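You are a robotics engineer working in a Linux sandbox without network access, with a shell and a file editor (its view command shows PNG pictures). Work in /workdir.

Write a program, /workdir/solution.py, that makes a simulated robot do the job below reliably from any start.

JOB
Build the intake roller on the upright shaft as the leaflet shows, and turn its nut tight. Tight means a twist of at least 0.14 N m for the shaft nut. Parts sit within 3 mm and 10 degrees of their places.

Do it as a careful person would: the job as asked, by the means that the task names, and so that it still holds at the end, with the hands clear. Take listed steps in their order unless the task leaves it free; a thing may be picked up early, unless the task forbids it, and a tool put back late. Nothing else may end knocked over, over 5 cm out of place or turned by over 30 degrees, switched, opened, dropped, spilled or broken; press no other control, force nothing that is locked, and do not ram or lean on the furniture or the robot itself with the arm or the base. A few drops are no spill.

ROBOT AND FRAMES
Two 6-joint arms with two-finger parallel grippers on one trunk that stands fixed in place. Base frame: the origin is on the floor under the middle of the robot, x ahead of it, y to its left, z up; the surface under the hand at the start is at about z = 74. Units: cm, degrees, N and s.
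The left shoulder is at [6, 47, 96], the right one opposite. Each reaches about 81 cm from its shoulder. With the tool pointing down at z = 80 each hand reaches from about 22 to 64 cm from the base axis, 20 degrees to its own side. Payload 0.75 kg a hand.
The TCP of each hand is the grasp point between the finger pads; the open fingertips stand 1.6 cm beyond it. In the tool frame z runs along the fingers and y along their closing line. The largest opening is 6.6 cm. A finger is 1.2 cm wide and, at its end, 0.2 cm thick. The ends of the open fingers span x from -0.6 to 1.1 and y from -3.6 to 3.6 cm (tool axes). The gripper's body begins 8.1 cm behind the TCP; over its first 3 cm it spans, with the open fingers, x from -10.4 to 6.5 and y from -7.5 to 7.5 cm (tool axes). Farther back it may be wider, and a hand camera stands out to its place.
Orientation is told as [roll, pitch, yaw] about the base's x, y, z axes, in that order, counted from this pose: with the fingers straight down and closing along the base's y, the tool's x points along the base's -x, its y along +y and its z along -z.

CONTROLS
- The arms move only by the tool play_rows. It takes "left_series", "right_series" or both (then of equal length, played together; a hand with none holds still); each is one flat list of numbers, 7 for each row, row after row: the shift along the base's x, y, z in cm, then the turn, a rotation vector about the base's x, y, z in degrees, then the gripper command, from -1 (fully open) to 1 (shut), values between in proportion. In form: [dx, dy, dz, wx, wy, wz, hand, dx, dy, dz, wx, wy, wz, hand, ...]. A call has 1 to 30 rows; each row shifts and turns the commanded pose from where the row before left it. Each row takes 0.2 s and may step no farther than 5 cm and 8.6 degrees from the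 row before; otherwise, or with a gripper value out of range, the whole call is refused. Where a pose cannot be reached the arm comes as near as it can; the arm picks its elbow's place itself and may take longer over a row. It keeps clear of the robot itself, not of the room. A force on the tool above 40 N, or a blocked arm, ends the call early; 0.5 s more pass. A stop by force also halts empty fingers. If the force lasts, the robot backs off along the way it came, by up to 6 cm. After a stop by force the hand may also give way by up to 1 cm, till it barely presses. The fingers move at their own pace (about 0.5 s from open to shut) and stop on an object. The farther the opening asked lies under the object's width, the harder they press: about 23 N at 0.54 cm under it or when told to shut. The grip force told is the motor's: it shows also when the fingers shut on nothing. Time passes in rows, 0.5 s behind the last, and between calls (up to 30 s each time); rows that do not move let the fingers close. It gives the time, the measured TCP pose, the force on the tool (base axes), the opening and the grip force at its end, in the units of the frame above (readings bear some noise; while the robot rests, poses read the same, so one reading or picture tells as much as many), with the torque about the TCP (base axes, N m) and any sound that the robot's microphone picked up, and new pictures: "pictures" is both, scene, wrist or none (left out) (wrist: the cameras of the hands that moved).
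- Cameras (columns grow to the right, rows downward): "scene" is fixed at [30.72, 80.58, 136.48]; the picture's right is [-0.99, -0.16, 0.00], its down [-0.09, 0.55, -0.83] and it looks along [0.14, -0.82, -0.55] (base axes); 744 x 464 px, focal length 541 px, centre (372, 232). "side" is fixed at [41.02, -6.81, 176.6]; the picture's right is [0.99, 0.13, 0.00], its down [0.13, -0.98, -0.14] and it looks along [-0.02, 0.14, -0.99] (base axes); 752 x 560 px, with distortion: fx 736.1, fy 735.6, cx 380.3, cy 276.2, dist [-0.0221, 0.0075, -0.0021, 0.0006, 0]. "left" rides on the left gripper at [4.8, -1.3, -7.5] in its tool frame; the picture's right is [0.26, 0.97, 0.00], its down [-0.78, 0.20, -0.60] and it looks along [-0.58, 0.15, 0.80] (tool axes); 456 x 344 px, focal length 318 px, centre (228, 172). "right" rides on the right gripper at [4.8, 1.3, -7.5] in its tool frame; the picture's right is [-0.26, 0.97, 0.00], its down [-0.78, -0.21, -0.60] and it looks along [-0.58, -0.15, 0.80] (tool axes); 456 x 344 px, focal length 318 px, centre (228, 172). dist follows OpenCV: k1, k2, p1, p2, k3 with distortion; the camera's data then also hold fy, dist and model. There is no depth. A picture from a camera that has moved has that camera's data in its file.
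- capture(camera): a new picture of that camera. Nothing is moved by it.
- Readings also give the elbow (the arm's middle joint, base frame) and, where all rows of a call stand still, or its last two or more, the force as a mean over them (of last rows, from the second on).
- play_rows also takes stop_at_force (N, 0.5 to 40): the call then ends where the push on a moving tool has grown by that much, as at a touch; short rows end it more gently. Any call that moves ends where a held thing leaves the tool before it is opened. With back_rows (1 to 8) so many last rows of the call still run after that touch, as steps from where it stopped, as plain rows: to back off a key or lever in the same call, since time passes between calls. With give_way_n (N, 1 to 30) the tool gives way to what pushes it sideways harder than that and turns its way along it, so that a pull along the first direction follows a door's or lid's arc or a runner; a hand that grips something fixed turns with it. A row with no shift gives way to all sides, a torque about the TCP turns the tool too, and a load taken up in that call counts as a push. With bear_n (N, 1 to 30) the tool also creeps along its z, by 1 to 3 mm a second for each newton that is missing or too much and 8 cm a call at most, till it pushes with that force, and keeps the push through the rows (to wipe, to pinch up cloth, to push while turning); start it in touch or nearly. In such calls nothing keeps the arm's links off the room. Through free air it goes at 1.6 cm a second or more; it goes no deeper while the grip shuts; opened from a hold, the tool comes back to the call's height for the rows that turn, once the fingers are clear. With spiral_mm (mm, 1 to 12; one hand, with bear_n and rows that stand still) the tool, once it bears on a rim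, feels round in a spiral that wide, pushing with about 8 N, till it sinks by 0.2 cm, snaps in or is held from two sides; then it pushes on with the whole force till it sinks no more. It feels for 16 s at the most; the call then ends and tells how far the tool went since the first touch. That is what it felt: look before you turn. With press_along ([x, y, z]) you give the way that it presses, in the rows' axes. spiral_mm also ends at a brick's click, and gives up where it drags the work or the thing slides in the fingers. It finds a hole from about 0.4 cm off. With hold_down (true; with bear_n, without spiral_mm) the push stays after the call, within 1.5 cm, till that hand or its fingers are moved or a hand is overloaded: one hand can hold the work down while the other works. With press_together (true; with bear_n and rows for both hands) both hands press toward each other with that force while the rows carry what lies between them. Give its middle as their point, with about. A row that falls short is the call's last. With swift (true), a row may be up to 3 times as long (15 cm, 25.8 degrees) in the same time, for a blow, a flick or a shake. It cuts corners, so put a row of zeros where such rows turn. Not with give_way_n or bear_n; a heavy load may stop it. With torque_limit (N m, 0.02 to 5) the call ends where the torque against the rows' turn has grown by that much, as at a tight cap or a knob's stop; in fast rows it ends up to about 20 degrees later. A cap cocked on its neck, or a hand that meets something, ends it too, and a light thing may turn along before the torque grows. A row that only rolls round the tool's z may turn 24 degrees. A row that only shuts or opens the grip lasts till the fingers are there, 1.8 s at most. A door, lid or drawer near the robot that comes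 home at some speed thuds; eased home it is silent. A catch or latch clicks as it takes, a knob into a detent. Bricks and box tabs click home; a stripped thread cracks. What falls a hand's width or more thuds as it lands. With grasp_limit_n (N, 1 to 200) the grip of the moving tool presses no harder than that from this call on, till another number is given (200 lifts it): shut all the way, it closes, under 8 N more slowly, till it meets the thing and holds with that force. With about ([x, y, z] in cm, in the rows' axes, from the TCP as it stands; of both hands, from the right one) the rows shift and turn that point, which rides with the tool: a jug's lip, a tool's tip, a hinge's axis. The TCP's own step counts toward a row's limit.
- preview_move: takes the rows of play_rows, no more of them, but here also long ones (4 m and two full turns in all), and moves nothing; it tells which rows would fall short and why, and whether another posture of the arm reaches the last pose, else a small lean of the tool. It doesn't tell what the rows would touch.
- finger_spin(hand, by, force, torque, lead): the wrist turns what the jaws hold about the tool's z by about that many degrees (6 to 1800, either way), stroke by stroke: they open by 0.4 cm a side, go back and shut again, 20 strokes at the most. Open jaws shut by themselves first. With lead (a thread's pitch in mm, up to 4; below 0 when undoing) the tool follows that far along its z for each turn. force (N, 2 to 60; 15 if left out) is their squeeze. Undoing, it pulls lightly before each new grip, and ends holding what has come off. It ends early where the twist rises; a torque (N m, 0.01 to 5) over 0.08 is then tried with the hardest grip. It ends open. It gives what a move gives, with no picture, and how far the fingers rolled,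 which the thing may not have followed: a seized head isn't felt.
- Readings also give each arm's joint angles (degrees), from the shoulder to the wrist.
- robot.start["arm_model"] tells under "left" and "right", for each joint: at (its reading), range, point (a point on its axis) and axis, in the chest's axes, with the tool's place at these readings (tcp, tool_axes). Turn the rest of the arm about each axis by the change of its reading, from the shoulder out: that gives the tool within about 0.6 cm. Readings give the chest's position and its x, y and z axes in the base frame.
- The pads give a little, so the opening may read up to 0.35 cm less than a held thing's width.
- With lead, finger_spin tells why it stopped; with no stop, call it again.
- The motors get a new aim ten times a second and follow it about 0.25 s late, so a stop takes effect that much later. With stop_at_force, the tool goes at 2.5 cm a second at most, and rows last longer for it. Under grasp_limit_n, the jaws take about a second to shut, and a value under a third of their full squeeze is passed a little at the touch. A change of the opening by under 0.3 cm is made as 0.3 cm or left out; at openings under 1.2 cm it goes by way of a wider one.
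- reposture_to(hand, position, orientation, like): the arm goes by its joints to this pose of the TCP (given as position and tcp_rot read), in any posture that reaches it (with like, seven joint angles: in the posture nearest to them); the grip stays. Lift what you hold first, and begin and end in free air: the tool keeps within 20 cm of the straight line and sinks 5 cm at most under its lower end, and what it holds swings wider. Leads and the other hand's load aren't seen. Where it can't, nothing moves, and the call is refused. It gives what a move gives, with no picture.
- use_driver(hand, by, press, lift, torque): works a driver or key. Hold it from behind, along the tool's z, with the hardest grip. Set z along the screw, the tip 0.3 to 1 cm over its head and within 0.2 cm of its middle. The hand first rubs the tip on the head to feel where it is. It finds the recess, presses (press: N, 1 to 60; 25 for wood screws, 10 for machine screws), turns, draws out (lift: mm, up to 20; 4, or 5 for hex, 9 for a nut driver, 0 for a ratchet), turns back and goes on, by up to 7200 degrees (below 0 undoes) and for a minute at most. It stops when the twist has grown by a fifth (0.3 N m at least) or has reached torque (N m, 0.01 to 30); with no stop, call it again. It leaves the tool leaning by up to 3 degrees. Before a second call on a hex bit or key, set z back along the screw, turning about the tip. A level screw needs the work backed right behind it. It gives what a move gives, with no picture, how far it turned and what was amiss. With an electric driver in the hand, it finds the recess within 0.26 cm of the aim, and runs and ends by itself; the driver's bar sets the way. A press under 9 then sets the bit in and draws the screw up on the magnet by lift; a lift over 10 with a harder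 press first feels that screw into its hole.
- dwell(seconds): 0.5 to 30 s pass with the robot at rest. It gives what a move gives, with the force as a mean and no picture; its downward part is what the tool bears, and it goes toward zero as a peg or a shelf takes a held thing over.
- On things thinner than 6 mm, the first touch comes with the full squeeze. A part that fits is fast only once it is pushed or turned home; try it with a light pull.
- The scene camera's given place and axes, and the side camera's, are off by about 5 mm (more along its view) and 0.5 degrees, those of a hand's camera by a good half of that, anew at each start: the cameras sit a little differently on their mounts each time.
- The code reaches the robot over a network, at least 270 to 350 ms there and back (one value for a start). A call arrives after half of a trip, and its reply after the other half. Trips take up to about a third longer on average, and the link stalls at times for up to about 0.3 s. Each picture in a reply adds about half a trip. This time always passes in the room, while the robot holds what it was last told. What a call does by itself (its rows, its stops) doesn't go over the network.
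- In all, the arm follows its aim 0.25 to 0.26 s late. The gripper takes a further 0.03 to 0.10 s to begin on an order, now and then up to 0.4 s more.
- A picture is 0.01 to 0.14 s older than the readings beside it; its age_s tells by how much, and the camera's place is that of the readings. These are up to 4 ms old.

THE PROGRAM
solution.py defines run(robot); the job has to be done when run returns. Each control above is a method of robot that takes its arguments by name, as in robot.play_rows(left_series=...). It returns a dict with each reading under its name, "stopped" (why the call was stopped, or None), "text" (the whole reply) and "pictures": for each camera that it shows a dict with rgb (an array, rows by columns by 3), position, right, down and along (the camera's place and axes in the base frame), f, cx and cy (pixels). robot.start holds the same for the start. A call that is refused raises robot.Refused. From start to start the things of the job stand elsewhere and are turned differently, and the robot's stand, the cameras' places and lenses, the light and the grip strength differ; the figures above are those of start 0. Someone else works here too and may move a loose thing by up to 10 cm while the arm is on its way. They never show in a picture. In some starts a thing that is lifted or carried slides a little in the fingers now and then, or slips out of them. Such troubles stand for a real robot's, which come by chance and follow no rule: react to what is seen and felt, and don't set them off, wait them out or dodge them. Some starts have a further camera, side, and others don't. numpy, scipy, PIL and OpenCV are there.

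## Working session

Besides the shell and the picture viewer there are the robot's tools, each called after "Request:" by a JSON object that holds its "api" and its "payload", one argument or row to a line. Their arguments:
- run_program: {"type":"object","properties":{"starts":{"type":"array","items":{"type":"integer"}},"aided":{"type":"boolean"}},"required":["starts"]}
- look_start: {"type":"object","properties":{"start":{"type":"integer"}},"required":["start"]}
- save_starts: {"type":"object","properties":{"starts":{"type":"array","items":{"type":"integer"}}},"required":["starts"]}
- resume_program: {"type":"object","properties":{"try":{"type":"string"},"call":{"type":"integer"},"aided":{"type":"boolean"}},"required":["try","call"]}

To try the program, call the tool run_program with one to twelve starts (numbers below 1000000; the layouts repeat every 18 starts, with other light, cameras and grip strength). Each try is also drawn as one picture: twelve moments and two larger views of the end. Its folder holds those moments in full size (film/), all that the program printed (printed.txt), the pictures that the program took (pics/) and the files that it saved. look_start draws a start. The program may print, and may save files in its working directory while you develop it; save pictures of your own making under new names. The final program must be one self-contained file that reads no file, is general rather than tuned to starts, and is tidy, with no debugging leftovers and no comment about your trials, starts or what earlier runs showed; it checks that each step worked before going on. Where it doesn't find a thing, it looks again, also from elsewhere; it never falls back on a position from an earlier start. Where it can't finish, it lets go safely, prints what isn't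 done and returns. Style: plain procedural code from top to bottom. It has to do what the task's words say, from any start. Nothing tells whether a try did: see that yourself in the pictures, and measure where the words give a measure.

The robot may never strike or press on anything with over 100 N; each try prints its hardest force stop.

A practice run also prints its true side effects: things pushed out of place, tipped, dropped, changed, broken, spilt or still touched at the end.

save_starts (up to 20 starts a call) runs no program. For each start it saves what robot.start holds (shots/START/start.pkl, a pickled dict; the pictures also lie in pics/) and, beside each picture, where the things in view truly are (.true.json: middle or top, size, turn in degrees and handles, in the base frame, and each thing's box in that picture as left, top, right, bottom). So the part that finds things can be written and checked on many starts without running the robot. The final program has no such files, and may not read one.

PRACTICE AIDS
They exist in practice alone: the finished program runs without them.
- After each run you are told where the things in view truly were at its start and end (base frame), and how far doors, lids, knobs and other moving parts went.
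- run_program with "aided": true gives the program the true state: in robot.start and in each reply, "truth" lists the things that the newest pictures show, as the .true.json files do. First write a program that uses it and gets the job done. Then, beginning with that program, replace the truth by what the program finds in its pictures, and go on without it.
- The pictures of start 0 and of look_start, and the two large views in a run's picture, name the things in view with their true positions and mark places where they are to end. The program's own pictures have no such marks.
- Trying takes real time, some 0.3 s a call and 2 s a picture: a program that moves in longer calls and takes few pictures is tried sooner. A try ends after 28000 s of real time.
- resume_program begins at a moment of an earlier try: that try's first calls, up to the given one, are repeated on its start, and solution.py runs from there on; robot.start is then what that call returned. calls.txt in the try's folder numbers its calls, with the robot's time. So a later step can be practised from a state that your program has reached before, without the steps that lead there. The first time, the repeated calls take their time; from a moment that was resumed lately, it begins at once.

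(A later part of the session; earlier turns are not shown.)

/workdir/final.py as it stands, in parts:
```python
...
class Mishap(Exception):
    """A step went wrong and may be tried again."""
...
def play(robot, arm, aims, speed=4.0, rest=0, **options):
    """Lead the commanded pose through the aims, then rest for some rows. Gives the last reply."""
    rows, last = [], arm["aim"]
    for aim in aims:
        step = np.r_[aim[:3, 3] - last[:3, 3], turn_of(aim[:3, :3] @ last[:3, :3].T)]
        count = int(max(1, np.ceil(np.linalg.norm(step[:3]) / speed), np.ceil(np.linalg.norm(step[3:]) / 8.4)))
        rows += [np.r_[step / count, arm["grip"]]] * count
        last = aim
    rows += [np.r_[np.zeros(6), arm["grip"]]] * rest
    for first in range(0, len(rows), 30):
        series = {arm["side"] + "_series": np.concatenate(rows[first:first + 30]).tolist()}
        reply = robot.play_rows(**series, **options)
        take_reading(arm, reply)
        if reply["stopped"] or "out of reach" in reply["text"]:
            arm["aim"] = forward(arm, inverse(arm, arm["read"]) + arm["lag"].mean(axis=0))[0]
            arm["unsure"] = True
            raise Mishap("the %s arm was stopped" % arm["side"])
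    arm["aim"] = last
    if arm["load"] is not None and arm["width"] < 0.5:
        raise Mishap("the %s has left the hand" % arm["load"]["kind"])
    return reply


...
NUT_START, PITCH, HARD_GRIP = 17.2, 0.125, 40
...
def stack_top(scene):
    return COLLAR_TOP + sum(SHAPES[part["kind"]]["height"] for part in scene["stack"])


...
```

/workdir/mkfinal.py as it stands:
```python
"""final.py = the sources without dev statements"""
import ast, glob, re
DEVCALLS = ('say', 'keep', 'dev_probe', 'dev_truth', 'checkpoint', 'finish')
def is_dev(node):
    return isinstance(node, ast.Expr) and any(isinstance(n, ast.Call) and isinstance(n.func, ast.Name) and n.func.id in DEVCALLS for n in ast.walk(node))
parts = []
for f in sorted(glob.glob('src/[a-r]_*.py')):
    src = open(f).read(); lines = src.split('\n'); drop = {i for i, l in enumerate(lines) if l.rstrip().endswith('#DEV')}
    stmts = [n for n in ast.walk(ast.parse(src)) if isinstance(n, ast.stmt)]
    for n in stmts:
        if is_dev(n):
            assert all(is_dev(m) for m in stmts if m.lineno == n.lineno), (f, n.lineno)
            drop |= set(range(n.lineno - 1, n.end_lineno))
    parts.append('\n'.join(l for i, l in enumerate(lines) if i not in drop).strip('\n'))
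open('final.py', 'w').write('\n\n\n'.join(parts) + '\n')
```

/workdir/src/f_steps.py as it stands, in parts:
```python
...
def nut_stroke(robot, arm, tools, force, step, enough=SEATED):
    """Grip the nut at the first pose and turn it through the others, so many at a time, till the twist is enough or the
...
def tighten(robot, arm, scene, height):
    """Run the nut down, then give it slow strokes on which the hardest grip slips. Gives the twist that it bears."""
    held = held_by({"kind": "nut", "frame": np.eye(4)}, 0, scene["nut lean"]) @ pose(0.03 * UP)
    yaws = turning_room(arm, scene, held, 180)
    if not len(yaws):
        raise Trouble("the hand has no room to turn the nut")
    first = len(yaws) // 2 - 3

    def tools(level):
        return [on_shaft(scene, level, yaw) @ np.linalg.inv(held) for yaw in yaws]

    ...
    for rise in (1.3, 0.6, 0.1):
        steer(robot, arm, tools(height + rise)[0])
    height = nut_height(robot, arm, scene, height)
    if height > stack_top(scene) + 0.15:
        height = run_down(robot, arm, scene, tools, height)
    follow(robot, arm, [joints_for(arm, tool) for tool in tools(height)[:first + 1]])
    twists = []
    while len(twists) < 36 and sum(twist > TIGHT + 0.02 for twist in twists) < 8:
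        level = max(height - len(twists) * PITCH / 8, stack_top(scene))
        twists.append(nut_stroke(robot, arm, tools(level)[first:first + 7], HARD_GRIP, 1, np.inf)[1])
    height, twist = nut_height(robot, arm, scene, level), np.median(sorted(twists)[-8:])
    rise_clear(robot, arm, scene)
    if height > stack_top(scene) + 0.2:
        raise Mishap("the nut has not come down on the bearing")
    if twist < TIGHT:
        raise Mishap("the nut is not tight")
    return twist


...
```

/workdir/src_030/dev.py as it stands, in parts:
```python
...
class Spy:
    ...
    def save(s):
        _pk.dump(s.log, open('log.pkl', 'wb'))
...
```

View /workdir/v/leaflets.png

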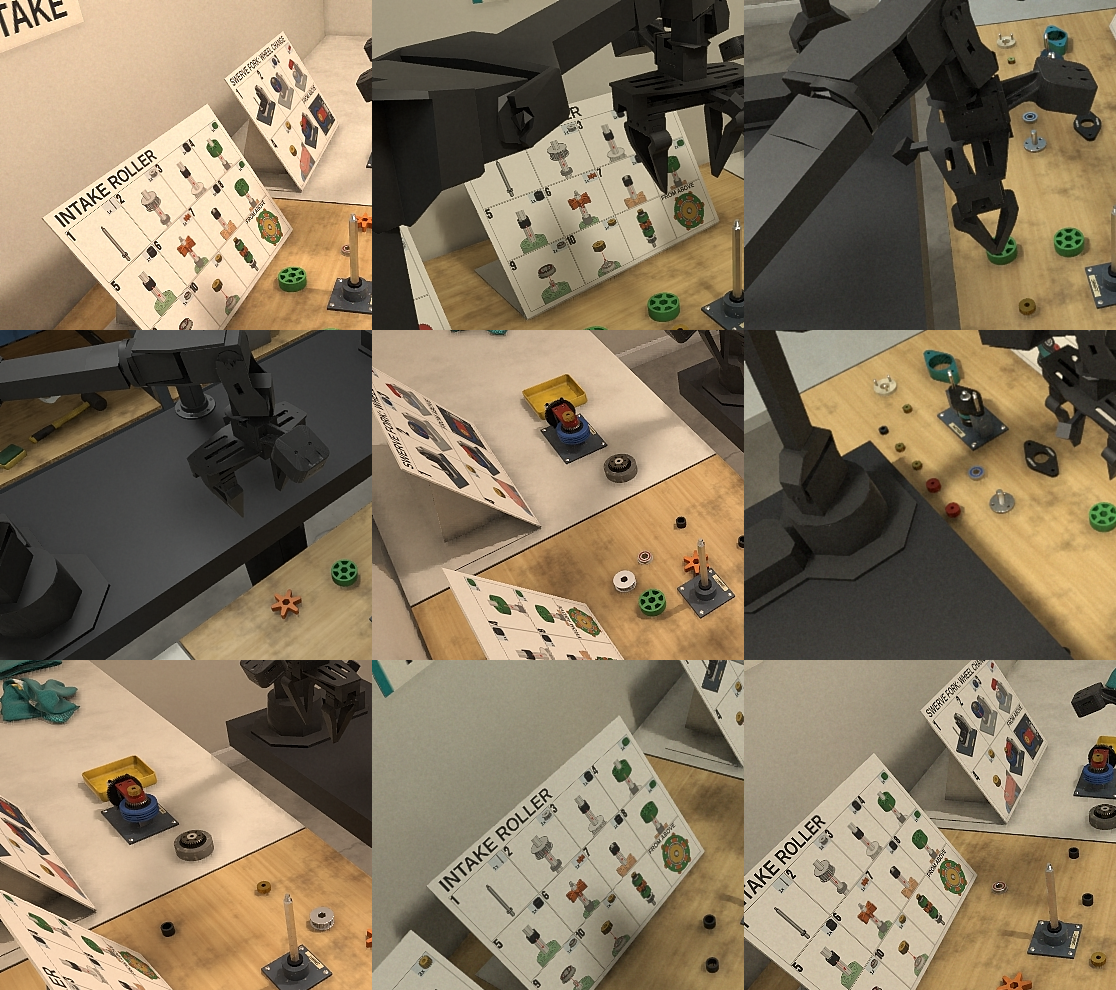

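Request:
{"api": "run_program", "payload": {
  "starts": [200,201,202,203,204,205,206,207,208,209,210,211]
}}

```text
start 200: the program ran to its end; ended at 1043 s after 629 calls; force stops 0; side effects: none; picture: runs/032_start200/film.png
truly, at the start (base frame, cm): belt pulley middle [32.9, 22.0, 74.8], turned 62.0 degrees; black spacer middle [27.4, -1.7, 74.8], turned 111.0 degrees; green intake wheel middle [43.6, 19.4, 75.0], turned -54.0 degrees; black spacer middle [26.0, -8.8, 74.8], turned -37.0 degrees; orange star wheel middle [46.4, -23.3, 74.7], turned -92.0 degrees; black spacer middle [35.9, -14.1, 74.8], turned -15.0 degrees; green intake wheel middle [43.8, 6.9, 75.0], turned -8.0 degrees; roller bearing middle [23.1, -27.1, 74.4], turned 164.0 degrees; shaft nut middle [37.4, 8.2, 74.7], turned -102.0 degrees; roller shaft middle [36.0, -2.0, 83.0], turned -90.0 degrees; roller leaflet middle [67.3, 4.6, 87.3], turned -85.0 degrees; output carrier middle [29.5, 36.0, 75.8], turned -50.0 degrees; cover nut middle [22.0, 40.0, 74.8], turned -90.0 degrees; gearbox cover middle [41.0, 39.5, 74.4], turned -95.0 degrees; worn wheel middle [33.0, -42.0, 75.7], turned -90.0 degrees; output bearing middle [30.0, 44.5, 74.5], turned -90.0 degrees
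truly, at the end (base frame, cm): belt pulley middle [36.0, -2.0, 78.4], turned 84.0 degrees; black spacer middle [36.0, -2.0, 86.6], turned 117.0 degrees; green intake wheel middle [36.0, -2.0, 88.4], turned -35.0 degrees; black spacer middle [35.9, -2.0, 83.7], turned -75.0 degrees; orange star wheel middle [36.0, -2.0, 85.2], turned -36.0 degrees; black spacer middle [36.0, -2.0, 80.1], turned -12.0 degrees; green intake wheel middle [36.0, -2.0, 81.9], turned -36.0 degrees; roller bearing middle [36.0, -2.0, 89.9], turned 25.0 degrees; shaft nut middle [36.0, -2.0, 91.2], turned 4.0 degrees; cover nut middle [22.0, 40.0, 74.8], turned -90.0 degrees; output carrier middle [29.5, 36.0, 75.8], turned -50.0 degrees; worn wheel middle [33.0, -42.0, 75.7], turned -90.0 degrees; cover nut middle [22.5, 47.0, 74.8], turned -90.0 degrees; axle nut middle [37.0, -57.0, 82.4], turned -90.0 degrees; output bearing middle [30.0, 44.5, 74.5], turned -90.0 degrees; red fork leg middle [37.0, -59.2, 81.2], turned -89.0 degrees
The nut bears a twist of 0.20 N m.
The roller is built.

start 201: the program ran to its end; ended at 1048 s after 634 calls; force stops 0; side effects: none; picture: runs/032_start201/film.png
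truly, at the start (base frame, cm): belt pulley middle [31.8, 1.4, 74.8], turned -68.0 degrees; black spacer middle [30.4, 27.0, 74.8], turned -17.0 degrees; green intake wheel middle [49.2, 1.3, 75.0], turned -33.0 degrees; black spacer middle [57.3, 17.0, 74.8], turned 122.0 degrees; orange star wheel middle [55.7, -7.6, 74.7], turned 89.0 degrees; black spacer middle [38.3, 42.2, 74.8], turned 140.0 degrees; green intake wheel middle [45.3, 28.1, 75.0], turned 14.0 degrees; roller bearing middle [37.8, -8.3, 74.4], turned -152.0 degrees; shaft nut middle [42.6, -13.9, 74.7], turned -143.0 degrees; roller shaft middle [46.0, 13.0, 83.0], turned -90.0 degrees; worn wheel middle [43.0, -27.0, 75.7], turned -90.0 degrees
truly, at the end (base frame, cm): belt pulley middle [46.0, 13.0, 78.4], turned -32.0 degrees; black spacer middle [46.0, 13.0, 83.7], turned -21.0 degrees; green intake wheel middle [46.0, 13.0, 88.4], turned -92.0 degrees; black spacer middle [46.0, 13.0, 86.6], turned 147.0 degrees; orange star wheel middle [46.0, 13.0, 85.2], turned 88.0 degrees; black spacer middle [46.0, 13.0, 80.1], turned 102.0 degrees; green intake wheel middle [46.0, 13.0, 81.9], turned 28.0 degrees; roller bearing middle [46.0, 13.0, 89.9], turned -150.0 degrees; shaft nut middle [46.0, 13.0, 91.2], turned -13.0 degrees; axle nut middle [47.0, -42.0, 82.4], turned -90.0 degrees; red fork leg middle [47.0, -44.2, 81.2], turned -89.0 degrees; new wheel middle [47.0, -42.0, 78.9], turned -90.0 degrees; output carrier middle [39.5, 51.0, 75.8], turned -50.0 degrees; worn wheel middle [43.0, -27.0, 75.7], turned -90.0 degrees; cover nut middle [32.5, 62.0, 74.8], turned -90.0 degrees; output bearing middle [40.0, 59.5, 74.5], turned -90.0 degrees
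The nut bears a twist of 0.27 N m.
The roller is built.

start 202: the program ran to its end; ended at 1185 s after 696 calls; force stops 0; side effects: none; picture: runs/032_start202/film.png
truly, at the start (base frame, cm): belt pulley middle [59.5, -23.7, 74.8], turned -113.0 degrees; black spacer middle [60.3, -12.3, 74.8], turned 58.0 degrees; green intake wheel middle [40.4, 7.9, 75.0], turned 138.0 degrees; black spacer middle [55.9, -0.8, 74.8], turned -29.0 degrees; orange star wheel middle [51.5, -25.8, 74.7], turned -116.0 degrees; black spacer middle [55.3, 24.4, 74.8], turned -31.0 degrees; green intake wheel middle [29.2, 9.1, 75.0], turned -109.0 degrees; roller bearing middle [37.8, -21.7, 74.4], turned 169.0 degrees; shaft nut middle [31.4, -3.5, 74.7], turned -89.0 degrees; roller shaft middle [46.0, -2.0, 83.0], turned -90.0 degrees; worn wheel middle [43.0, -42.0, 75.7], turned -90.0 degrees; new wheel middle [47.0, -57.0, 78.9], turned -90.0 degrees; output carrier middle [39.5, 36.0, 75.8], turned -50.0 degrees; red fork leg middle [47.0, -59.2, 81.2], turned -89.0 degrees
truly, at the end (base frame, cm): belt pulley middle [46.0, -2.0, 78.4], turned -91.0 degrees; black spacer middle [46.0, -2.0, 80.1], turned 75.0 degrees; green intake wheel middle [46.0, -2.0, 88.4], turned 148.0 degrees; black spacer middle [46.0, -2.0, 86.6], turned 55.0 degrees; orange star wheel middle [46.0, -2.0, 85.2], turned -31.0 degrees; black spacer middle [46.0, -2.0, 83.7], turned -63.0 degrees; green intake wheel middle [46.0, -2.0, 81.9], turned -152.0 degrees; roller bearing middle [46.0, -2.0, 89.9], turned 91.0 degrees; shaft nut middle [46.0, -2.0, 91.2], turned -163.0 degrees; cover nut middle [32.0, 40.0, 74.8], turned -90.0 degrees; cover nut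 middle [32.5, 47.0, 74.8], turned -90.0 degrees; output carrier middle [39.5, 36.0, 75.8], turned -50.0 degrees; output bearing middle [40.0, 44.5, 74.5], turned -90.0 degrees; planet gear middle [33.0, 53.5, 74.5], turned -90.0 degrees; worn wheel middle [43.0, -42.0, 75.7], turned -90.0 degrees; axle nut middle [47.0, -57.0, 82.4], turned -90.0 degrees
Trying again: the spacer is not where it was.
The nut bears a twist of 0.25 N m.
The roller is built.

start 203: the program ran to its end; ended at 1168 s after 702 calls; force stops 0; side effects: none; picture: runs/032_start203/film.png
truly, at the start (base frame, cm): belt pulley middle [34.7, -15.0, 74.8], turned 34.0 degrees; black spacer middle [62.0, 24.1, 74.8], turned 152.0 degrees; green intake wheel middle [37.1, 5.5, 75.0], turned 51.0 degrees; black spacer middle [54.6, 25.9, 74.8], turned 93.0 degrees; orange star wheel middle [45.3, -16.9, 74.7], turned -166.0 degrees; black spacer middle [41.8, 17.3, 74.8], turned -156.0 degrees; green intake wheel middle [42.1, 24.7, 75.0], turned 78.0 degrees; roller bearing middle [45.5, 11.1, 74.4], turned -130.0 degrees; shaft nut middle [59.4, -12.2, 74.7], turned 159.0 degrees; roller shaft middle [51.0, 3.0, 83.0], turned -90.0 degrees; worn wheel middle [48.0, -37.0, 75.7], turned -90.0 degrees
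truly, at the end (base frame, cm): belt pulley middle [51.0, 3.0, 78.4], turned 27.0 degrees; black spacer middle [51.0, 3.0, 80.1], turned 90.0 degrees; green intake wheel middle [51.0, 3.0, 88.4], turned -32.0 degrees; black spacer middle [51.0, 3.0, 83.7], turned 16.0 degrees; orange star wheel middle [51.0, 3.0, 85.2], turned 148.0 degrees; black spacer middle [51.0, 3.0, 86.6], turned -100.0 degrees; green intake wheel middle [51.0, 3.0, 81.9], turned 148.0 degrees; roller bearing middle [51.0, 3.0, 89.9], turned -90.0 degrees; shaft nut middle [51.0, 3.0, 91.2], turned -73.0 degrees; cover nut middle [37.0, 45.0, 74.8], turned -90.0 degrees; cover nut middle [37.5, 52.0, 74.8], turned -90.0 degrees; output carrier middle [44.5, 41.0, 75.8], turned -50.0 degrees; worn wheel middle [48.0, -37.0, 75.7], turned -90.0 degrees; axle nut middle [52.0, -52.0, 82.4], turned -90.0 degrees; output bearing middle [45.0, 49.5, 74.5], turned -90.0 degrees; planet gear middle [38.0, 58.5, 74.5], turned -90.0 degrees
The nut bears a twist of 0.21 N m.
The roller is built.

start 204: the program ran to its end; ended at 1203 s after 735 calls; force stops 0; side effects: none; picture: runs/032_start204/film.png
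truly, at the start (base frame, cm): belt pulley middle [40.4, 10.7, 74.8], turned -60.0 degrees; black spacer middle [46.7, 10.0, 74.8], turned -88.0 degrees; green intake wheel middle [31.4, -2.8, 75.0], turned -45.0 degrees; black spacer middle [41.6, 19.1, 74.8], turned 163.0 degrees; orange star wheel middle [29.0, -15.1, 74.7], turned -172.0 degrees; black spacer middle [48.5, 6.0, 74.8], turned -96.0 degrees; green intake wheel middle [54.0, 12.4, 75.0], turned 153.0 degrees; roller bearing middle [32.9, 12.0, 74.4], turned 24.0 degrees; shaft nut middle [52.0, -14.2, 74.7], turned 88.0 degrees; roller shaft middle [46.0, -2.0, 83.0], turned -90.0 degrees; worn wheel middle [43.0, -42.0, 75.7], turned -90.0 degrees; output carrier middle [39.5, 36.0, 75.8], turned -50.0 degrees
truly, at the end (base frame, cm): belt pulley middle [46.0, -2.0, 78.4], turned -94.0 degrees; black spacer middle [46.0, -2.0, 86.6], turned -166.0 degrees; green intake wheel middle [46.0, -2.0, 81.9], turned -95.0 degrees; black spacer middle [46.0, -2.0, 83.7], turned 77.0 degrees; orange star wheel middle [46.0, -2.0, 85.2], turned -95.0 degrees; black spacer middle [46.0, -1.9, 80.1], turned -142.0 degrees; green intake wheel middle [46.0, -2.0, 88.4], turned 145.0 degrees; roller bearing middle [46.0, -2.0, 89.9], turned 26.0 degrees; shaft nut middle [46.0, -2.0, 91.2], turned 128.0 degrees; cover nut middle [32.0, 40.0, 74.8], turned -90.0 degrees; cover nut middle [32.5, 47.0, 74.8], turned -90.0 degrees; output carrier middle [39.5, 36.0, 75.8], turned -50.0 degrees; output bearing middle [40.0, 44.5, 74.5], turned -90.0 degrees; planet gear middle [33.0, 53.5, 74.5], turned -90.0 degrees; worn wheel middle [43.0, -42.0, 75.7], turned -90.0 degrees; axle nut middle [47.0, -57.0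, 82.4], turned -90.0 degrees
The nut bears a twist of 0.27 N m.
The roller is built.

start 205: the program ran to its end; ended at 1054 s after 657 calls; force stops 0; side effects: none; picture: runs/032_start205/film.png
truly, at the start (base frame, cm): belt pulley middle [35.1, -12.4, 74.8], turned 164.0 degrees; black spacer middle [30.3, 18.4, 74.8], turned -104.0 degrees; green intake wheel middle [51.4, 17.9, 75.0], turned -147.0 degrees; black spacer middle [43.5, 2.8, 74.8], turned -49.0 degrees; orange star wheel middle [47.2, -14.8, 74.7], turned -149.0 degrees; black spacer middle [44.6, -2.0, 74.8], turned 138.0 degrees; green intake wheel middle [42.8, 10.6, 75.0], turned 83.0 degrees; roller bearing middle [27.0, 0.8, 74.4], turned -54.0 degrees; shaft nut middle [28.4, -10.2, 74.7], turned -175.0 degrees; roller shaft middle [36.0, -2.0, 83.0], turned -90.0 degrees; output carrier middle [29.5, 36.0, 75.8], turned -50.0 degrees; gearbox cover middle [41.0, 39.5, 74.4], turned -95.0 degrees; worn wheel middle [33.0, -42.0, 75.7], turned -90.0 degrees; cover nut middle [22.0, 40.0, 74.8], turned -90.0 degrees; roller leaflet middle [68.5, -3.3, 87.3], turned -96.0 degrees; output bearing middle [30.0, 44.5, 74.5], turned -90.0 degrees
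truly, at the end (base frame, cm): belt pulley middle [36.0, -2.0, 78.4], turned -156.0 degrees; black spacer middle [36.0, -2.0, 86.6], turned -80.0 degrees; green intake wheel middle [36.0, -2.0, 88.4], turned -154.0 degrees; black spacer middle [36.0, -2.0, 83.7], turned -40.0 degrees; orange star wheel middle [36.0, -2.0, 85.2], turned -155.0 degrees; black spacer middle [36.0, -2.0, 80.1], turned 82.0 degrees; green intake wheel middle [36.0, -2.0, 81.9], turned 86.0 degrees; roller bearing middle [36.0, -2.0, 89.9], turned -31.0 degrees; shaft nut middle [36.0, -2.0, 91.2], turned -113.0 degrees; cover nut middle [22.0, 40.0, 74.8], turned -90.0 degrees; output carrier middle [29.5, 36.0, 75.8], turned -50.0 degrees; cover nut middle [22.5, 47.0, 74.8], turned -90.0 degrees; output bearing middle [30.0, 44.5, 74.5], turned -90.0 degrees; worn wheel middle [33.0, -42.0, 75.7], turned -90.0 degrees; axle nut middle [37.0, -57.0, 82.4], turned -90.0 degrees; planet gear middle [23.0, 53.5, 74.5], turned -90.0 degrees
The nut bears a twist of 0.20 N m.
The roller is built.

start 206: the program ran to its end; ended at 1200 s after 736 calls; force stops 0; side effects: none; picture: runs/032_start206/film.png
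truly, at the start (base frame, cm): belt pulley middle [57.8, -18.5, 74.8], turned 160.0 degrees; black spacer middle [43.0, 4.3, 74.8], turned 111.0 degrees; green intake wheel middle [46.3, 14.7, 75.0], turned 18.0 degrees; black spacer middle [32.6, -12.4, 74.8], turned 51.0 degrees; orange star wheel middle [43.7, -13.8, 74.7], turned -60.0 degrees; black spacer middle [40.4, -24.7, 74.8], turned -37.0 degrees; green intake wheel middle [55.9, -10.9, 75.0], turned 97.0 degrees; roller bearing middle [51.4, -21.6, 74.4], turned -101.0 degrees; shaft nut middle [26.6, -15.2, 74.7], turned -140.0 degrees; roller shaft middle [46.0, -7.0, 83.0], turned -90.0 degrees; worn wheel middle [43.0, -47.0, 75.7], turned -90.0 degrees; output carrier middle [39.5, 31.0, 75.8], turned -50.0 degrees; cover nut middle [32.0, 35.0, 74.8], turned -90.0 degrees
truly, at the end (base frame, cm): belt pulley middle [46.0, -7.0, 78.4], turned 143.0 degrees; black spacer middle [46.0, -7.0, 86.6], turned 132.0 degrees; green intake wheel middle [46.0, -7.0, 88.4], turned -37.0 degrees; black spacer middle [46.1, -7.0, 80.1], turned 36.0 degrees; orange star wheel middle [46.0, -7.0, 85.2], turned -97.0 degrees; black spacer middle [46.0, -7.0, 83.7], turned -27.0 degrees; green intake wheel middle [46.0, -7.0, 81.9], turned 83.0 degrees; roller bearing middle [46.0, -7.0, 89.9], turned -95.0 degrees; shaft nut middle [46.0, -7.0, 91.2], turned -82.0 degrees; cover nut middle [32.0, 35.0, 74.8], turned -90.0 degrees; cover nut middle [32.5, 42.0, 74.8], turned -90.0 degrees; planet gear middle [33.0, 48.5, 74.5], turned -90.0 degrees; output bearing middle [40.0, 39.5, 74.5], turned -90.0 degrees; output carrier middle [39.5, 31.0, 75.8], turned -50.0 degrees; worn wheel middle [43.0, -47.0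, 75.7], turned -90.0 degrees; steering motor middle [47.0, 51.0, 79.6], turned -90.0 degrees
Trying again: the right arm was stopped.
Trying again: the right arm was stopped.
The nut bears a twist of 0.25 N m.
The roller is built.

start 207: the program ran to its end; ended at 948 s after 591 calls; force stops 0; side effects: none; picture: runs/032_start207/film.png
truly, at the start (base frame, cm): belt pulley middle [27.3, -26.5, 74.8], turned 104.0 degrees; black spacer middle [53.8, -7.1, 74.8], turned -169.0 degrees; green intake wheel middle [51.7, -32.4, 75.0], turned -66.0 degrees; black spacer middle [45.3, -36.6, 74.8], turned -68.0 degrees; orange star wheel middle [59.7, -19.6, 74.7], turned -163.0 degrees; black spacer middle [35.9, -26.0, 74.8], turned 31.0 degrees; green intake wheel middle [53.5, 5.4, 75.0], turned 151.0 degrees; roller bearing middle [44.3, -12.7, 74.4], turned -48.0 degrees; shaft nut middle [33.7, -9.1, 74.7], turned 171.0 degrees; output carrier middle [39.5, 16.0, 75.8], turned -50.0 degrees; cover nut middle [32.0, 20.0, 74.8], turned -90.0 degrees; roller shaft middle [46.0, -22.0, 83.0], turned -90.0 degrees; cover nut middle [32.5, 27.0, 74.8], turned -90.0 degrees; output bearing middle [40.0, 24.5, 74.5], turned -90.0 degrees; gearbox cover middle [51.0, 19.5, 74.4], turned -95.0 degrees
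truly, at the end (base frame, cm): belt pulley middle [46.0, -22.0, 78.4], turned 86.0 degrees; black spacer middle [46.0, -21.9, 86.6], turned 169.0 degrees; green intake wheel middle [46.0, -22.0, 81.9], turned -34.0 degrees; black spacer middle [46.0, -22.0, 80.1], turned -59.0 degrees; orange star wheel middle [46.0, -22.0, 85.2], turned -153.0 degrees; black spacer middle [46.0, -22.0, 83.7], turned -1.0 degrees; green intake wheel middle [46.0, -22.0, 88.4], turned 146.0 degrees; roller bearing middle [46.0, -22.0, 89.9], turned 26.0 degrees; shaft nut middle [46.0, -22.0, 91.2], turned -124.0 degrees; planet gear middle [33.0, 33.5, 74.5], turned -90.0 degrees; cover nut middle [32.5, 27.0, 74.8], turned -90.0 degrees; roller shaft middle [46.0, -22.0, 83.0], turned -93.0 degrees; steering motor middle [47.0, 36.0, 79.6], turned -90.0 degrees; cover nut middle [32.0, 20.0, 74.8], turned -90.0 degrees; output bearing middle [40.0, 24.5, 74.5], turned -90.0 degrees; planet cage middle [39.5, 56.0, 75.2], turned -75.0 degrees
The nut bears a twist of 0.19 N m.
The roller is built.

start 208: the program ran to its end; ended at 1044 s after 636 calls; force stops 0; side effects: none; picture: runs/032_start208/film.png
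truly, at the start (base frame, cm): belt pulley middle [41.6, -11.0, 74.8], turned -82.0 degrees; black spacer middle [28.8, -4.2, 74.8], turned 167.0 degrees; green intake wheel middle [40.4, 26.2, 75.0], turned -81.0 degrees; black spacer middle [19.0, 10.8, 74.8], turned 156.0 degrees; orange star wheel middle [41.5, 13.2, 74.7], turned -100.0 degrees; black spacer middle [27.4, 5.3, 74.8], turned 116.0 degrees; green intake wheel middle [48.4, 1.0, 75.0], turned 8.0 degrees; roller bearing middle [30.4, -16.2, 74.4], turned -177.0 degrees; shaft nut middle [47.3, -10.6, 74.7], turned 21.0 degrees; roller shaft middle [36.0, 3.0, 83.0], turned -90.0 degrees; output carrier middle [29.5, 41.0, 75.8], turned -50.0 degrees; cover nut middle [22.0, 45.0, 74.8], turned -90.0 degrees; worn wheel middle [33.0, -37.0, 75.7], turned -90.0 degrees; gearbox cover middle [41.0, 44.5, 74.4], turned -95.0 degrees
truly, at the end (base frame, cm): belt pulley middle [36.0, 3.0, 78.4], turned -94.0 degrees; black spacer middle [36.0, 3.0, 80.1], turned -157.0 degrees; green intake wheel middle [36.0, 3.0, 81.9], turned -96.0 degrees; black spacer middle [36.0, 3.0, 86.6], turned -75.0 degrees; orange star wheel middle [36.0, 3.0, 85.2], turned -96.0 degrees; black spacer middle [36.0, 3.0, 83.7], turned 107.0 degrees; green intake wheel middle [36.0, 3.0, 88.4], turned 25.0 degrees; roller bearing middle [36.0, 3.0, 89.9], turned -155.0 degrees; shaft nut middle [36.0, 3.0, 91.2], turned -175.0 degrees; axle nut middle [37.0, -52.0, 82.4], turned -90.0 degrees; output carrier middle [29.5, 41.0, 75.8], turned -50.0 degrees; worn wheel middle [33.0, -37.0, 75.7], turned -90.0 degrees; cover nut middle [22.0, 45.0, 74.8], turned -90.0 degrees; red fork leg middle [37.0, -54.2, 81.2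], turned -89.0 degrees; new wheel middle [37.0, -52.0, 78.9], turned -90.0 degrees; output bearing middle [30.0, 49.5, 74.5], turned -90.0 degrees
The nut bears a twist of 0.22 N m.
The roller is built.

start 209: the program ran to its end; ended at 1266 s after 783 calls; force stops 0; side effects: none; picture: runs/032_start209/film.png
truly, at the start (base frame, cm): belt pulley middle [30.1, -27.9, 74.8], turned -12.0 degrees; black spacer middle [30.8, 6.2, 74.8], turned 37.0 degrees; green intake wheel middle [57.6, 13.3, 75.0], turned 64.0 degrees; black spacer middle [55.7, -4.8, 74.8], turned 101.0 degrees; orange star wheel middle [49.0, -18.1, 74.7], turned -38.0 degrees; black spacer middle [57.0, -14.8, 74.8], turned -39.0 degrees; green intake wheel middle [37.4, 18.9, 75.0], turned -103.0 degrees; roller bearing middle [36.8, -16.3, 74.4], turned -142.0 degrees; shaft nut middle [57.6, -26.2, 74.7], turned 90.0 degrees; roller shaft middle [46.0, -7.0, 83.0], turned -90.0 degrees; worn wheel middle [43.0, -47.0, 75.7], turned -90.0 degrees; output carrier middle [39.5, 31.0, 75.8], turned -50.0 degrees; roller leaflet middle [77.0, -12.5, 87.3], turned -94.0 degrees
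truly, at the end (base frame, cm): belt pulley middle [46.0, -7.0, 78.4], turned 85.0 degrees; black spacer middle [46.0, -7.0, 80.1], turned 10.0 degrees; green intake wheel middle [46.0, -7.0, 81.9], turned 25.0 degrees; orange star wheel middle [46.0, -7.0, 85.2], turned -34.0 degrees; black spacer middle [46.0, -7.0, 83.7], turned -35.0 degrees; green intake wheel middle [46.0, -7.0, 88.4], turned -154.0 degrees; roller bearing middle [46.0, -7.0, 89.9], turned -94.0 degrees; shaft nut middle [46.0, -7.0, 91.2], turned -178.0 degrees; cover nut middle [32.0, 35.0, 74.8], turned -90.0 degrees; cover nut middle [32.5, 42.0, 74.8], turned -90.0 degrees; planet gear middle [33.0, 48.5, 74.5], turned -90.0 degrees; output bearing middle [40.0, 39.5, 74.5], turned -90.0 degrees; output carrier middle [39.5, 31.0, 75.8], turned -50.0 degrees; worn wheel middle [43.0, -47.0, 75.7], turned -90.0 degrees; steering motor middle [47.0, 51.0, 79.6], turned -90.0 degrees; axle nut middle [47.0, -62.0, 82.4], turned -90.0 degrees
Trying again: the wheel is not where it was.
The nut bears a twist of 0.31 N m.
The roller is built.

start 210: the program ran to its end; ended at 1095 s after 652 calls; force stops 0; side effects: none; picture: runs/032_start210/film.png
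truly, at the start (base frame, cm): belt pulley middle [35.7, 1.3, 74.8], turned -30.0 degrees; black spacer middle [57.8, -14.0, 74.8], turned -94.0 degrees; green intake wheel middle [42.0, 29.5, 75.0], turned -66.0 degrees; black spacer middle [55.8, 20.8, 74.8], turned 97.0 degrees; orange star wheel middle [30.9, 11.8, 74.7], turned -75.0 degrees; black spacer middle [50.6, 19.0, 74.8], turned -70.0 degrees; green intake wheel middle [29.0, 34.6, 75.0], turned 164.0 degrees; roller bearing middle [43.5, 18.3, 74.4], turned 5.0 degrees; shaft nut middle [39.0, -12.4, 74.7], turned 6.0 degrees; roller shaft middle [46.0, 8.0, 83.0], turned -90.0 degrees; worn wheel middle [43.0, -32.0, 75.7], turned -90.0 degrees; roller leaflet middle [72.2, 9.6, 87.3], turned -87.0 degrees
truly, at the end (base frame, cm): belt pulley middle [46.0, 8.0, 78.4], turned -35.0 degrees; black spacer middle [46.0, 8.0, 86.6], turned -64.0 degrees; green intake wheel middle [46.0, 8.0, 81.9], turned -95.0 degrees; black spacer middle [46.0, 8.0, 83.7], turned 74.0 degrees; orange star wheel middle [46.0, 8.0, 85.2], turned -95.0 degrees; black spacer middle [46.0, 8.0, 80.1], turned -108.0 degrees; green intake wheel middle [46.0, 8.0, 88.4], turned -94.0 degrees; roller bearing middle [46.0, 8.0, 89.9], turned -34.0 degrees; shaft nut middle [46.0, 8.0, 91.2], turned 109.0 degrees; cover nut middle [32.0, 50.0, 74.8], turned -90.0 degrees; axle nut middle [47.0, -47.0, 82.4], turned -90.0 degrees; output carrier middle [39.5, 46.0, 75.8], turned -50.0 degrees; red fork leg middle [47.0, -49.2, 81.2], turned -89.0 degrees; worn wheel middle [43.0, -32.0, 75.7], turned -90.0 degrees; cover nut middle [32.5, 57.0, 74.8], turned -90.0 degrees; new wheel middle [47.0, -47.0, 78.9], turned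 -90.0 degrees
Trying again: the spacer is not where it was.
The nut bears a twist of 0.19 N m.
The roller is built.

start 211: the program ran to its end; ended at 1208 s after 731 calls; force stops 0; side effects: none; picture: runs/032_start211/film.png
truly, at the start (base frame, cm): belt pulley middle [36.4, 7.0, 74.8], turned -112.0 degrees; black spacer middle [29.7, -0.4, 74.8], turned 25.0 degrees; green intake wheel middle [48.4, 14.8, 75.0], turned 4.0 degrees; black spacer middle [37.8, 22.3, 74.8], turned -87.0 degrees; orange star wheel middle [38.9, -23.6, 74.7], turned -41.0 degrees; black spacer middle [46.4, 26.7, 74.8], turned 15.0 degrees; green intake wheel middle [27.5, 18.5, 75.0], turned -3.0 degrees; roller bearing middle [41.5, -10.8, 74.4], turned 4.0 degrees; shaft nut middle [50.9, -1.9, 74.7], turned 29.0 degrees; roller shaft middle [41.0, -2.0, 83.0], turned -90.0 degrees; output carrier middle [34.5, 36.0, 75.8], turned -50.0 degrees; cover nut middle [27.0, 40.0, 74.8], turned -90.0 degrees; gearbox cover middle [46.0, 39.5, 74.4], turned -95.0 degrees; output bearing middle [35.0, 44.5, 74.5], turned -90.0 degrees; cover nut middle [27.5, 47.0, 74.8], turned -90.0 degrees; roller leaflet middle [66.2, -2.8, 87.3], turned -83.0 degrees
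truly, at the end (base frame, cm): belt pulley middle [41.0, -2.0, 78.4], turned -150.0 degrees; black spacer middle [41.0, -2.0, 80.1], turned 19.0 degrees; green intake wheel middle [41.0, -2.0, 88.4], turned -30.0 degrees; black spacer middle [41.0, -2.0, 86.6], turned -104.0 degrees; orange star wheel middle [41.0, -2.0, 85.2], turned -90.0 degrees; black spacer middle [41.0, -2.0, 83.7], turned -38.0 degrees; green intake wheel middle [41.0, -2.0, 81.9], turned -30.0 degrees; roller bearing middle [41.0, -2.0, 89.9], turned 30.0 degrees; shaft nut middle [41.0, -2.0, 91.2], turned 117.0 degrees; cover nut middle [27.5, 47.0, 74.8], turned -90.0 degrees; output carrier middle [34.5, 36.0, 75.8], turned -50.0 degrees; output bearing middle [35.0, 44.5, 74.5], turned -90.0 degrees; worn wheel middle [38.0, -42.0, 75.7], turned -90.0 degrees; planet gear middle [28.0, 53.5, 74.5], turned -90.0 degrees; axle nut middle [42.0, -57.0, 82.4], turned -90.0 degrees; red fork leg middle [42.0, -59.2, 81.2], turned -89.0 degrees
Trying again: the left arm was stopped.
The nut bears a twist of 0.20 N m.
The roller is built.
```

```bash
cd /workdir; ls runs/032_start206; head -5 runs/032_start206/calls.txt | cut -c1-200; for s in 206 211; do echo == $s; grep -n -i -E 'stop|thud|heard|left the' runs/032_start$s/calls.txt | cut -c1-220 | head; done
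```

```text
calls.txt
film
film.png
pics
printed.txt
solution.py
1 2.2 s reposture_to
2 3.7 s reposture_to
3 5.0 s play_rows
4 6.0 s play_rows
5 7.8 s play_rows
== 206
== 211
```

View /workdir/runs/032_start206/film.png

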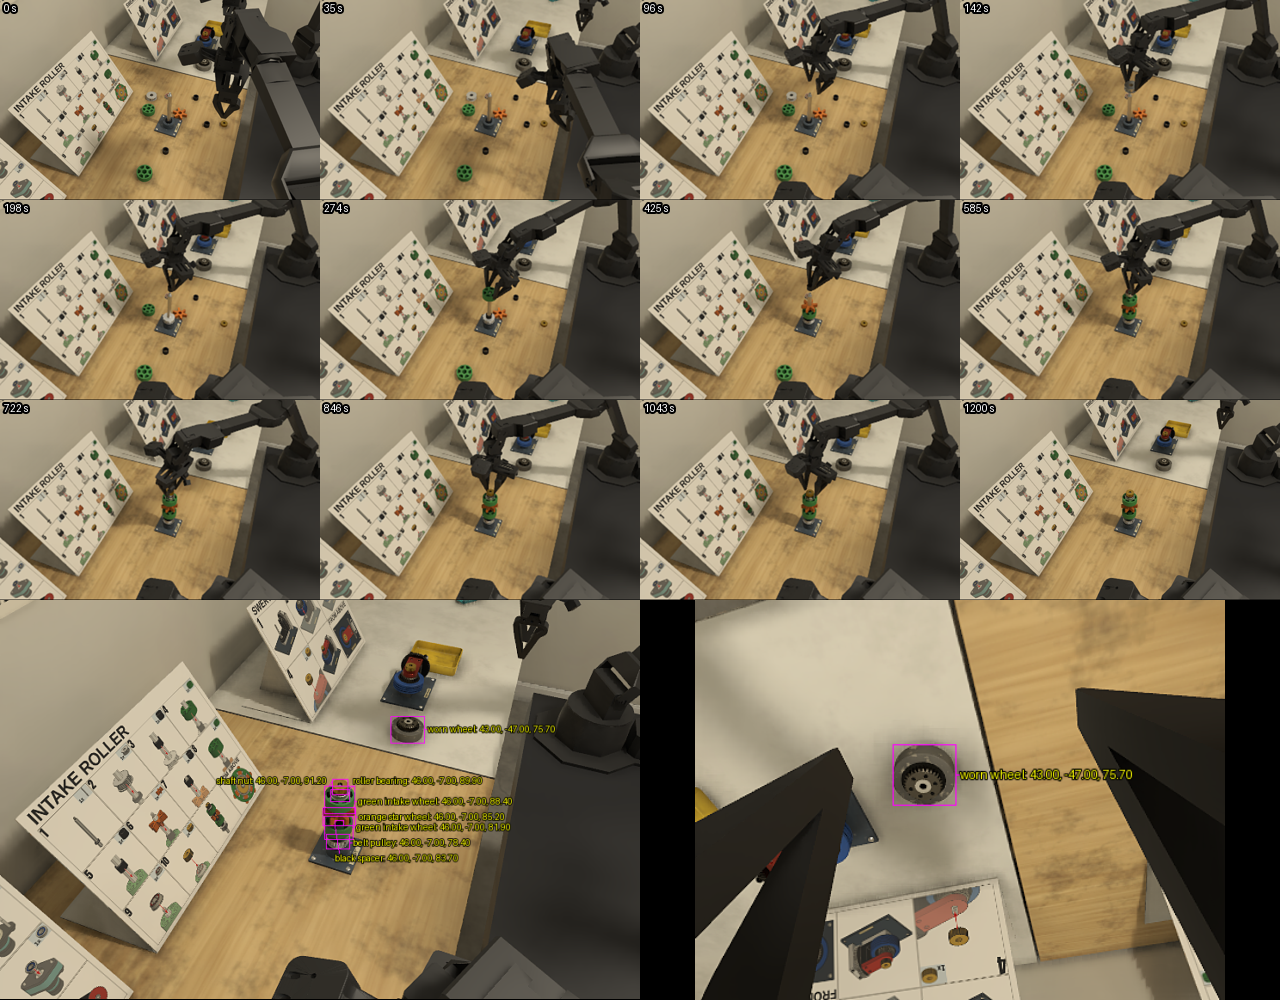

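```bash
cd /workdir && for s in 206 211; do echo == $s; grep -n reposture runs/032_start$s/calls.txt; ls runs/032_start$s/pics | grep png | tr '\n' ' ' | cut -c1-2500; echo; done
```

```text
== 206
1:1 2.2 s reposture_to
2:2 3.7 s reposture_to
589:589 995.3 s reposture_to
636:636 1059.2 s reposture_to
000_left.png 000_right.png 000_scene.png 000_side.png 004_left.png 007_left.png 010_left.png 012_left.png 015_left.png 017_left.png 020_left.png 023_left.png 025_left.png 028_left.png 030_left.png 034_right.png 036_right.png 039_right.png 042_right.png 044_right.png 047_right.png 049_right.png 052_right.png 054_right.png 057_right.png 059_right.png 064_right.png 066_right.png 069_right.png 071_right.png 074_right.png 076_right.png 079_right.png 082_right.png 089_right.png 092_right.png 094_right.png 099_right.png 107_right.png 119_right.png 121_right.png 125_right.png 131_right.png 133_right.png 135_right.png 140_right.png 148_right.png 158_right.png 160_right.png 164_right.png 171_right.png 174_right.png 176_right.png 180_right.png 184_right.png 188_right.png 196_right.png 208_right.png 210_right.png 213_right.png 220_right.png 222_right.png 224_right.png 229_right.png 236_right.png 247_right.png 249_right.png 252_right.png 258_right.png 260_right.png 262_right.png 266_right.png 274_right.png 282_right.png 285_right.png 288_right.png 293_right.png 295_right.png 297_right.png 302_right.png 305_right.png 309_right.png 316_right.png 324_right.png 327_left.png 330_left.png 338_left.png 340_left.png 342_left.png 352_right.png 355_right.png 360_right.png 362_right.png 365_right.png 369_right.png 376_right.png 382_right.png 385_right.png 388_right.png 393_right.png 395_right.png 397_right.png 401_right.png 409_right.png 413_right.png 417_right.png 420_right.png 425_right.png 427_right.png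 430_right.png 434_right.png 439_right.png 445_right.png 451_right.png 471_right.png 488_right.png 506_right.png 541_right.png 575_right.png 597_right.png 647_right.png 652_right.png 695_right.png 700_right.png 791_right.png 

== 211
1:1 1.7 s reposture_to
2:2 3.6 s reposture_to
192:192 308.1 s reposture_to
000_left.png 000_right.png 000_scene.png 000_side.png 004_left.png 007_left.png 010_left.png 012_left.png 015_left.png 017_left.png 020_left.png 023_left.png 025_left.png 028_left.png 030_left.png 034_right.png 036_right.png 039_right.png 042_right.png 044_right.png 047_right.png 049_right.png 052_right.png 054_right.png 057_right.png 059_right.png 064_right.png 066_right.png 069_right.png 071_right.png 074_right.png 076_right.png 079_right.png 082_right.png 089_right.png 092_right.png 095_right.png 099_right.png 107_right.png 119_right.png 122_right.png 125_right.png 131_right.png 133_right.png 135_right.png 140_right.png 147_right.png 159_right.png 163_right.png 167_right.png 172_right.png 174_right.png 177_right.png 181_right.png 189_right.png 201_right.png 205_left.png 208_left.png 213_left.png 215_left.png 228_left.png 230_left.png 233_left.png 241_left.png 243_left.png 246_left.png 251_right.png 254_right.png 261_right.png 263_right.png 265_right.png 270_right.png 277_right.png 288_right.png 290_right.png 293_right.png 298_right.png 300_right.png 303_right.png 307_right.png 314_right.png 323_right.png 326_left.png 329_left.png 335_left.png 337_left.png 339_left.png 351_right.png 354_right.png 360_right.png 362_right.png 364_right.png 369_right.png 376_right.png 383_right.png 387_left.png 390_left.png 395_left.png 397_left.png 399_left.png 411_right.png 414_right.png 421_right.png 424_right.png 426_right.png 430_right.png 437_right.png 443_right.png 446_right.png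 449_right.png 455_right.png 457_right.png 459_right.png 463_right.png 470_right.png 475_right.png 478_right.png 481_right.png 488_right.png 490_right.png 493_right.png 501_right.png 504_right.png 511_right.png 513_right.png 515_right.png 520_right.png 525_right.png 531_right.png 536_right.png 564_right.png 586_right.png 608_right.png 650_right.png 690_right.png 786_right.png 
```

```bash
cd /workdir && python3 - <<'EOF'
from PIL import Image, ImageDraw
fs=[('211',n) for n in ('208_left','213_left','215_left','228_left','230_left','233_left')]+[('206',n) for n in ('575_right','597_right','647_right')]
M=Image.new('RGB',(456*3,344*3))
for k,(s,n) in enumerate(fs):
    im=Image.open('runs/032_start%s/pics/%s.png'%(s,n)).convert('RGB'); ImageDraw.Draw(im).text((4,4),s+' '+n,fill=(255,0,0))
    M.paste(im,(456*(k%3),344*(k//3)))
M.save('v/stops.png')
EOF
```

```text
(no output)
```

View /workdir/v/stops.png

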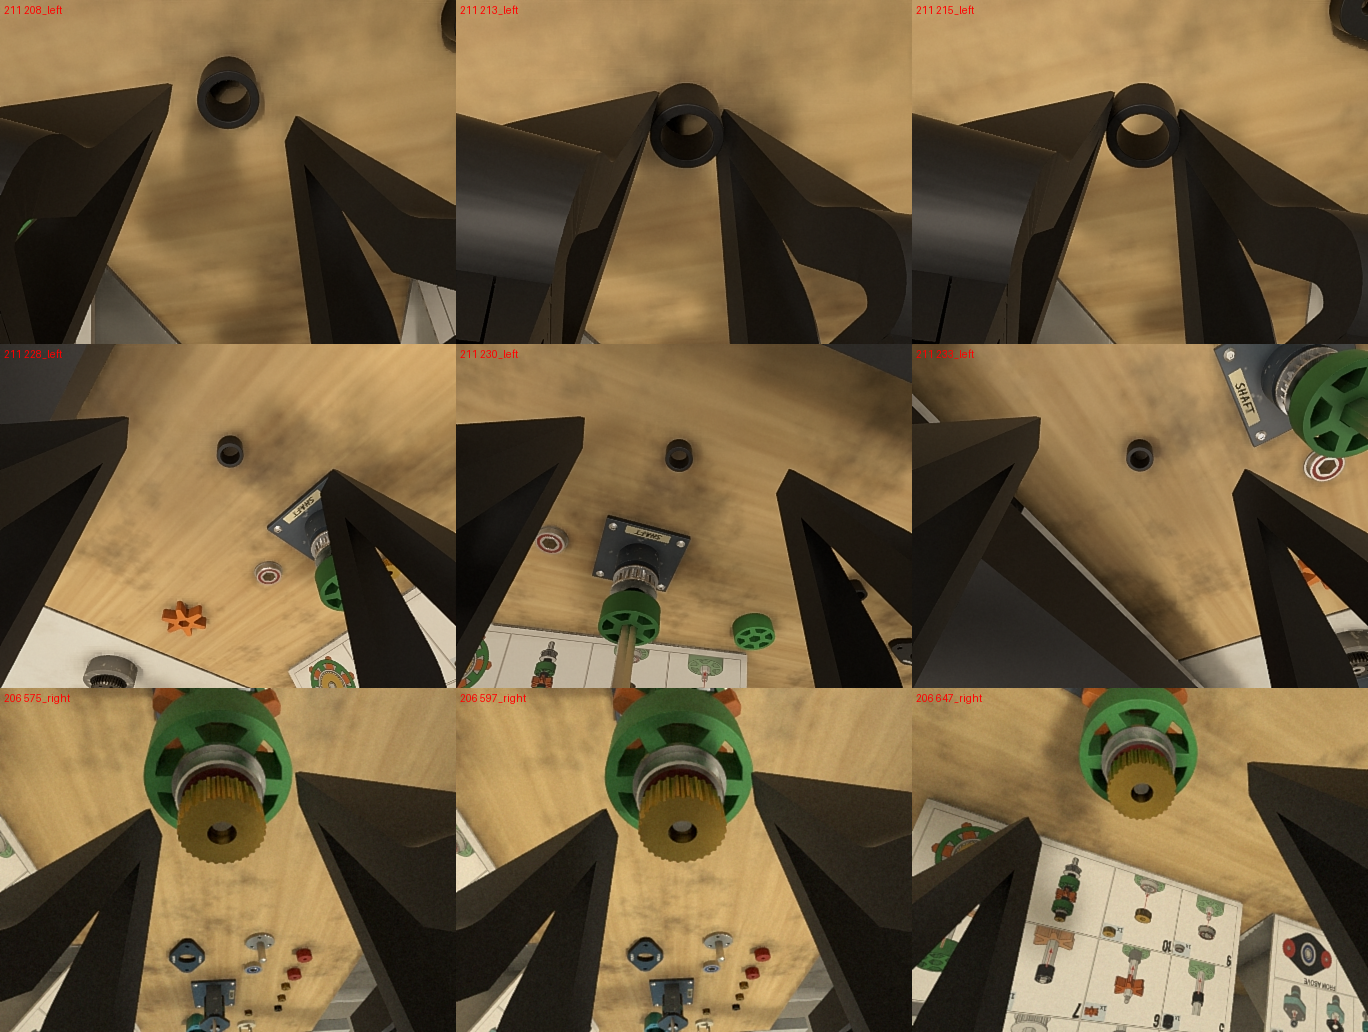

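```bash
cd /workdir && cp final.py final_032.py && python3 - <<'EOF'
def sub(f, pairs):
    s=open(f).read()
    for a,b in pairs:
        assert s.count(a)==1,(f,a,s.count(a))
        s=s.replace(a,b)
    open(f,'w').write(s)
sub('src/b_move.py',[('''            raise Mishap("the %s arm was stopped" % arm["side"])
''','''            raise Mishap(str(reply["stopped"] or "the %s arm fell short" % arm["side"]).split(";")[0])
''')])
sub('src/f_steps.py',[('''        level = max(height - len(twists) * PITCH / 8, stack_top(scene))
        twists.append(nut_stroke(robot, arm, tools(level)[first:first + 7], HARD_GRIP, 1, np.inf)[1])
''','''        level = max(height - len(twists) * PITCH / 12, stack_top(scene))
        stroke = tools(level)[first + (0, 1, 2, 1)[len(twists) % 4]:][:5]
        twists.append(nut_stroke(robot, arm, stroke, HARD_GRIP, 1, np.inf)[1])
'''),
('''    """Run the nut down, then give it slow strokes on which the hardest grip slips. Gives the twist that it bears."""''',
 '''    """Run the nut down, then give it slow strokes, each from another turn of the hand, on which the hardest grip slips.
    Gives the twist that it bears."""''')])
EOF
python3 mkfinal.py && python3 lint.py final.py | grep -v 'unused local'; awk 'length>120{print FNR": "$0}' final.py; diff final_032.py final.py; cp final.py solution.py
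```

```text
unused globals ['run']
long lines []
158c158
<             raise Mishap("the %s arm was stopped" % arm["side"])
---
>             raise Mishap(str(reply["stopped"] or "the %s arm fell short" % arm["side"]).split(";")[0])
1554c1554,1555
<     """Run the nut down, then give it slow strokes on which the hardest grip slips. Gives the twist that it bears."""
---
>     """Run the nut down, then give it slow strokes, each from another turn of the hand, on which the hardest grip slips.
>     Gives the twist that it bears."""
1574,1575c1575,1577
<         level = max(height - len(twists) * PITCH / 8, stack_top(scene))
<         twists.append(nut_stroke(robot, arm, tools(level)[first:first + 7], HARD_GRIP, 1, np.inf)[1])
---
>         level = max(height - len(twists) * PITCH / 12, stack_top(scene))
>         stroke = tools(level)[first + (0, 1, 2, 1)[len(twists) % 4]:][:5]
>         twists.append(nut_stroke(robot, arm, stroke, HARD_GRIP, 1, np.inf)[1])
```

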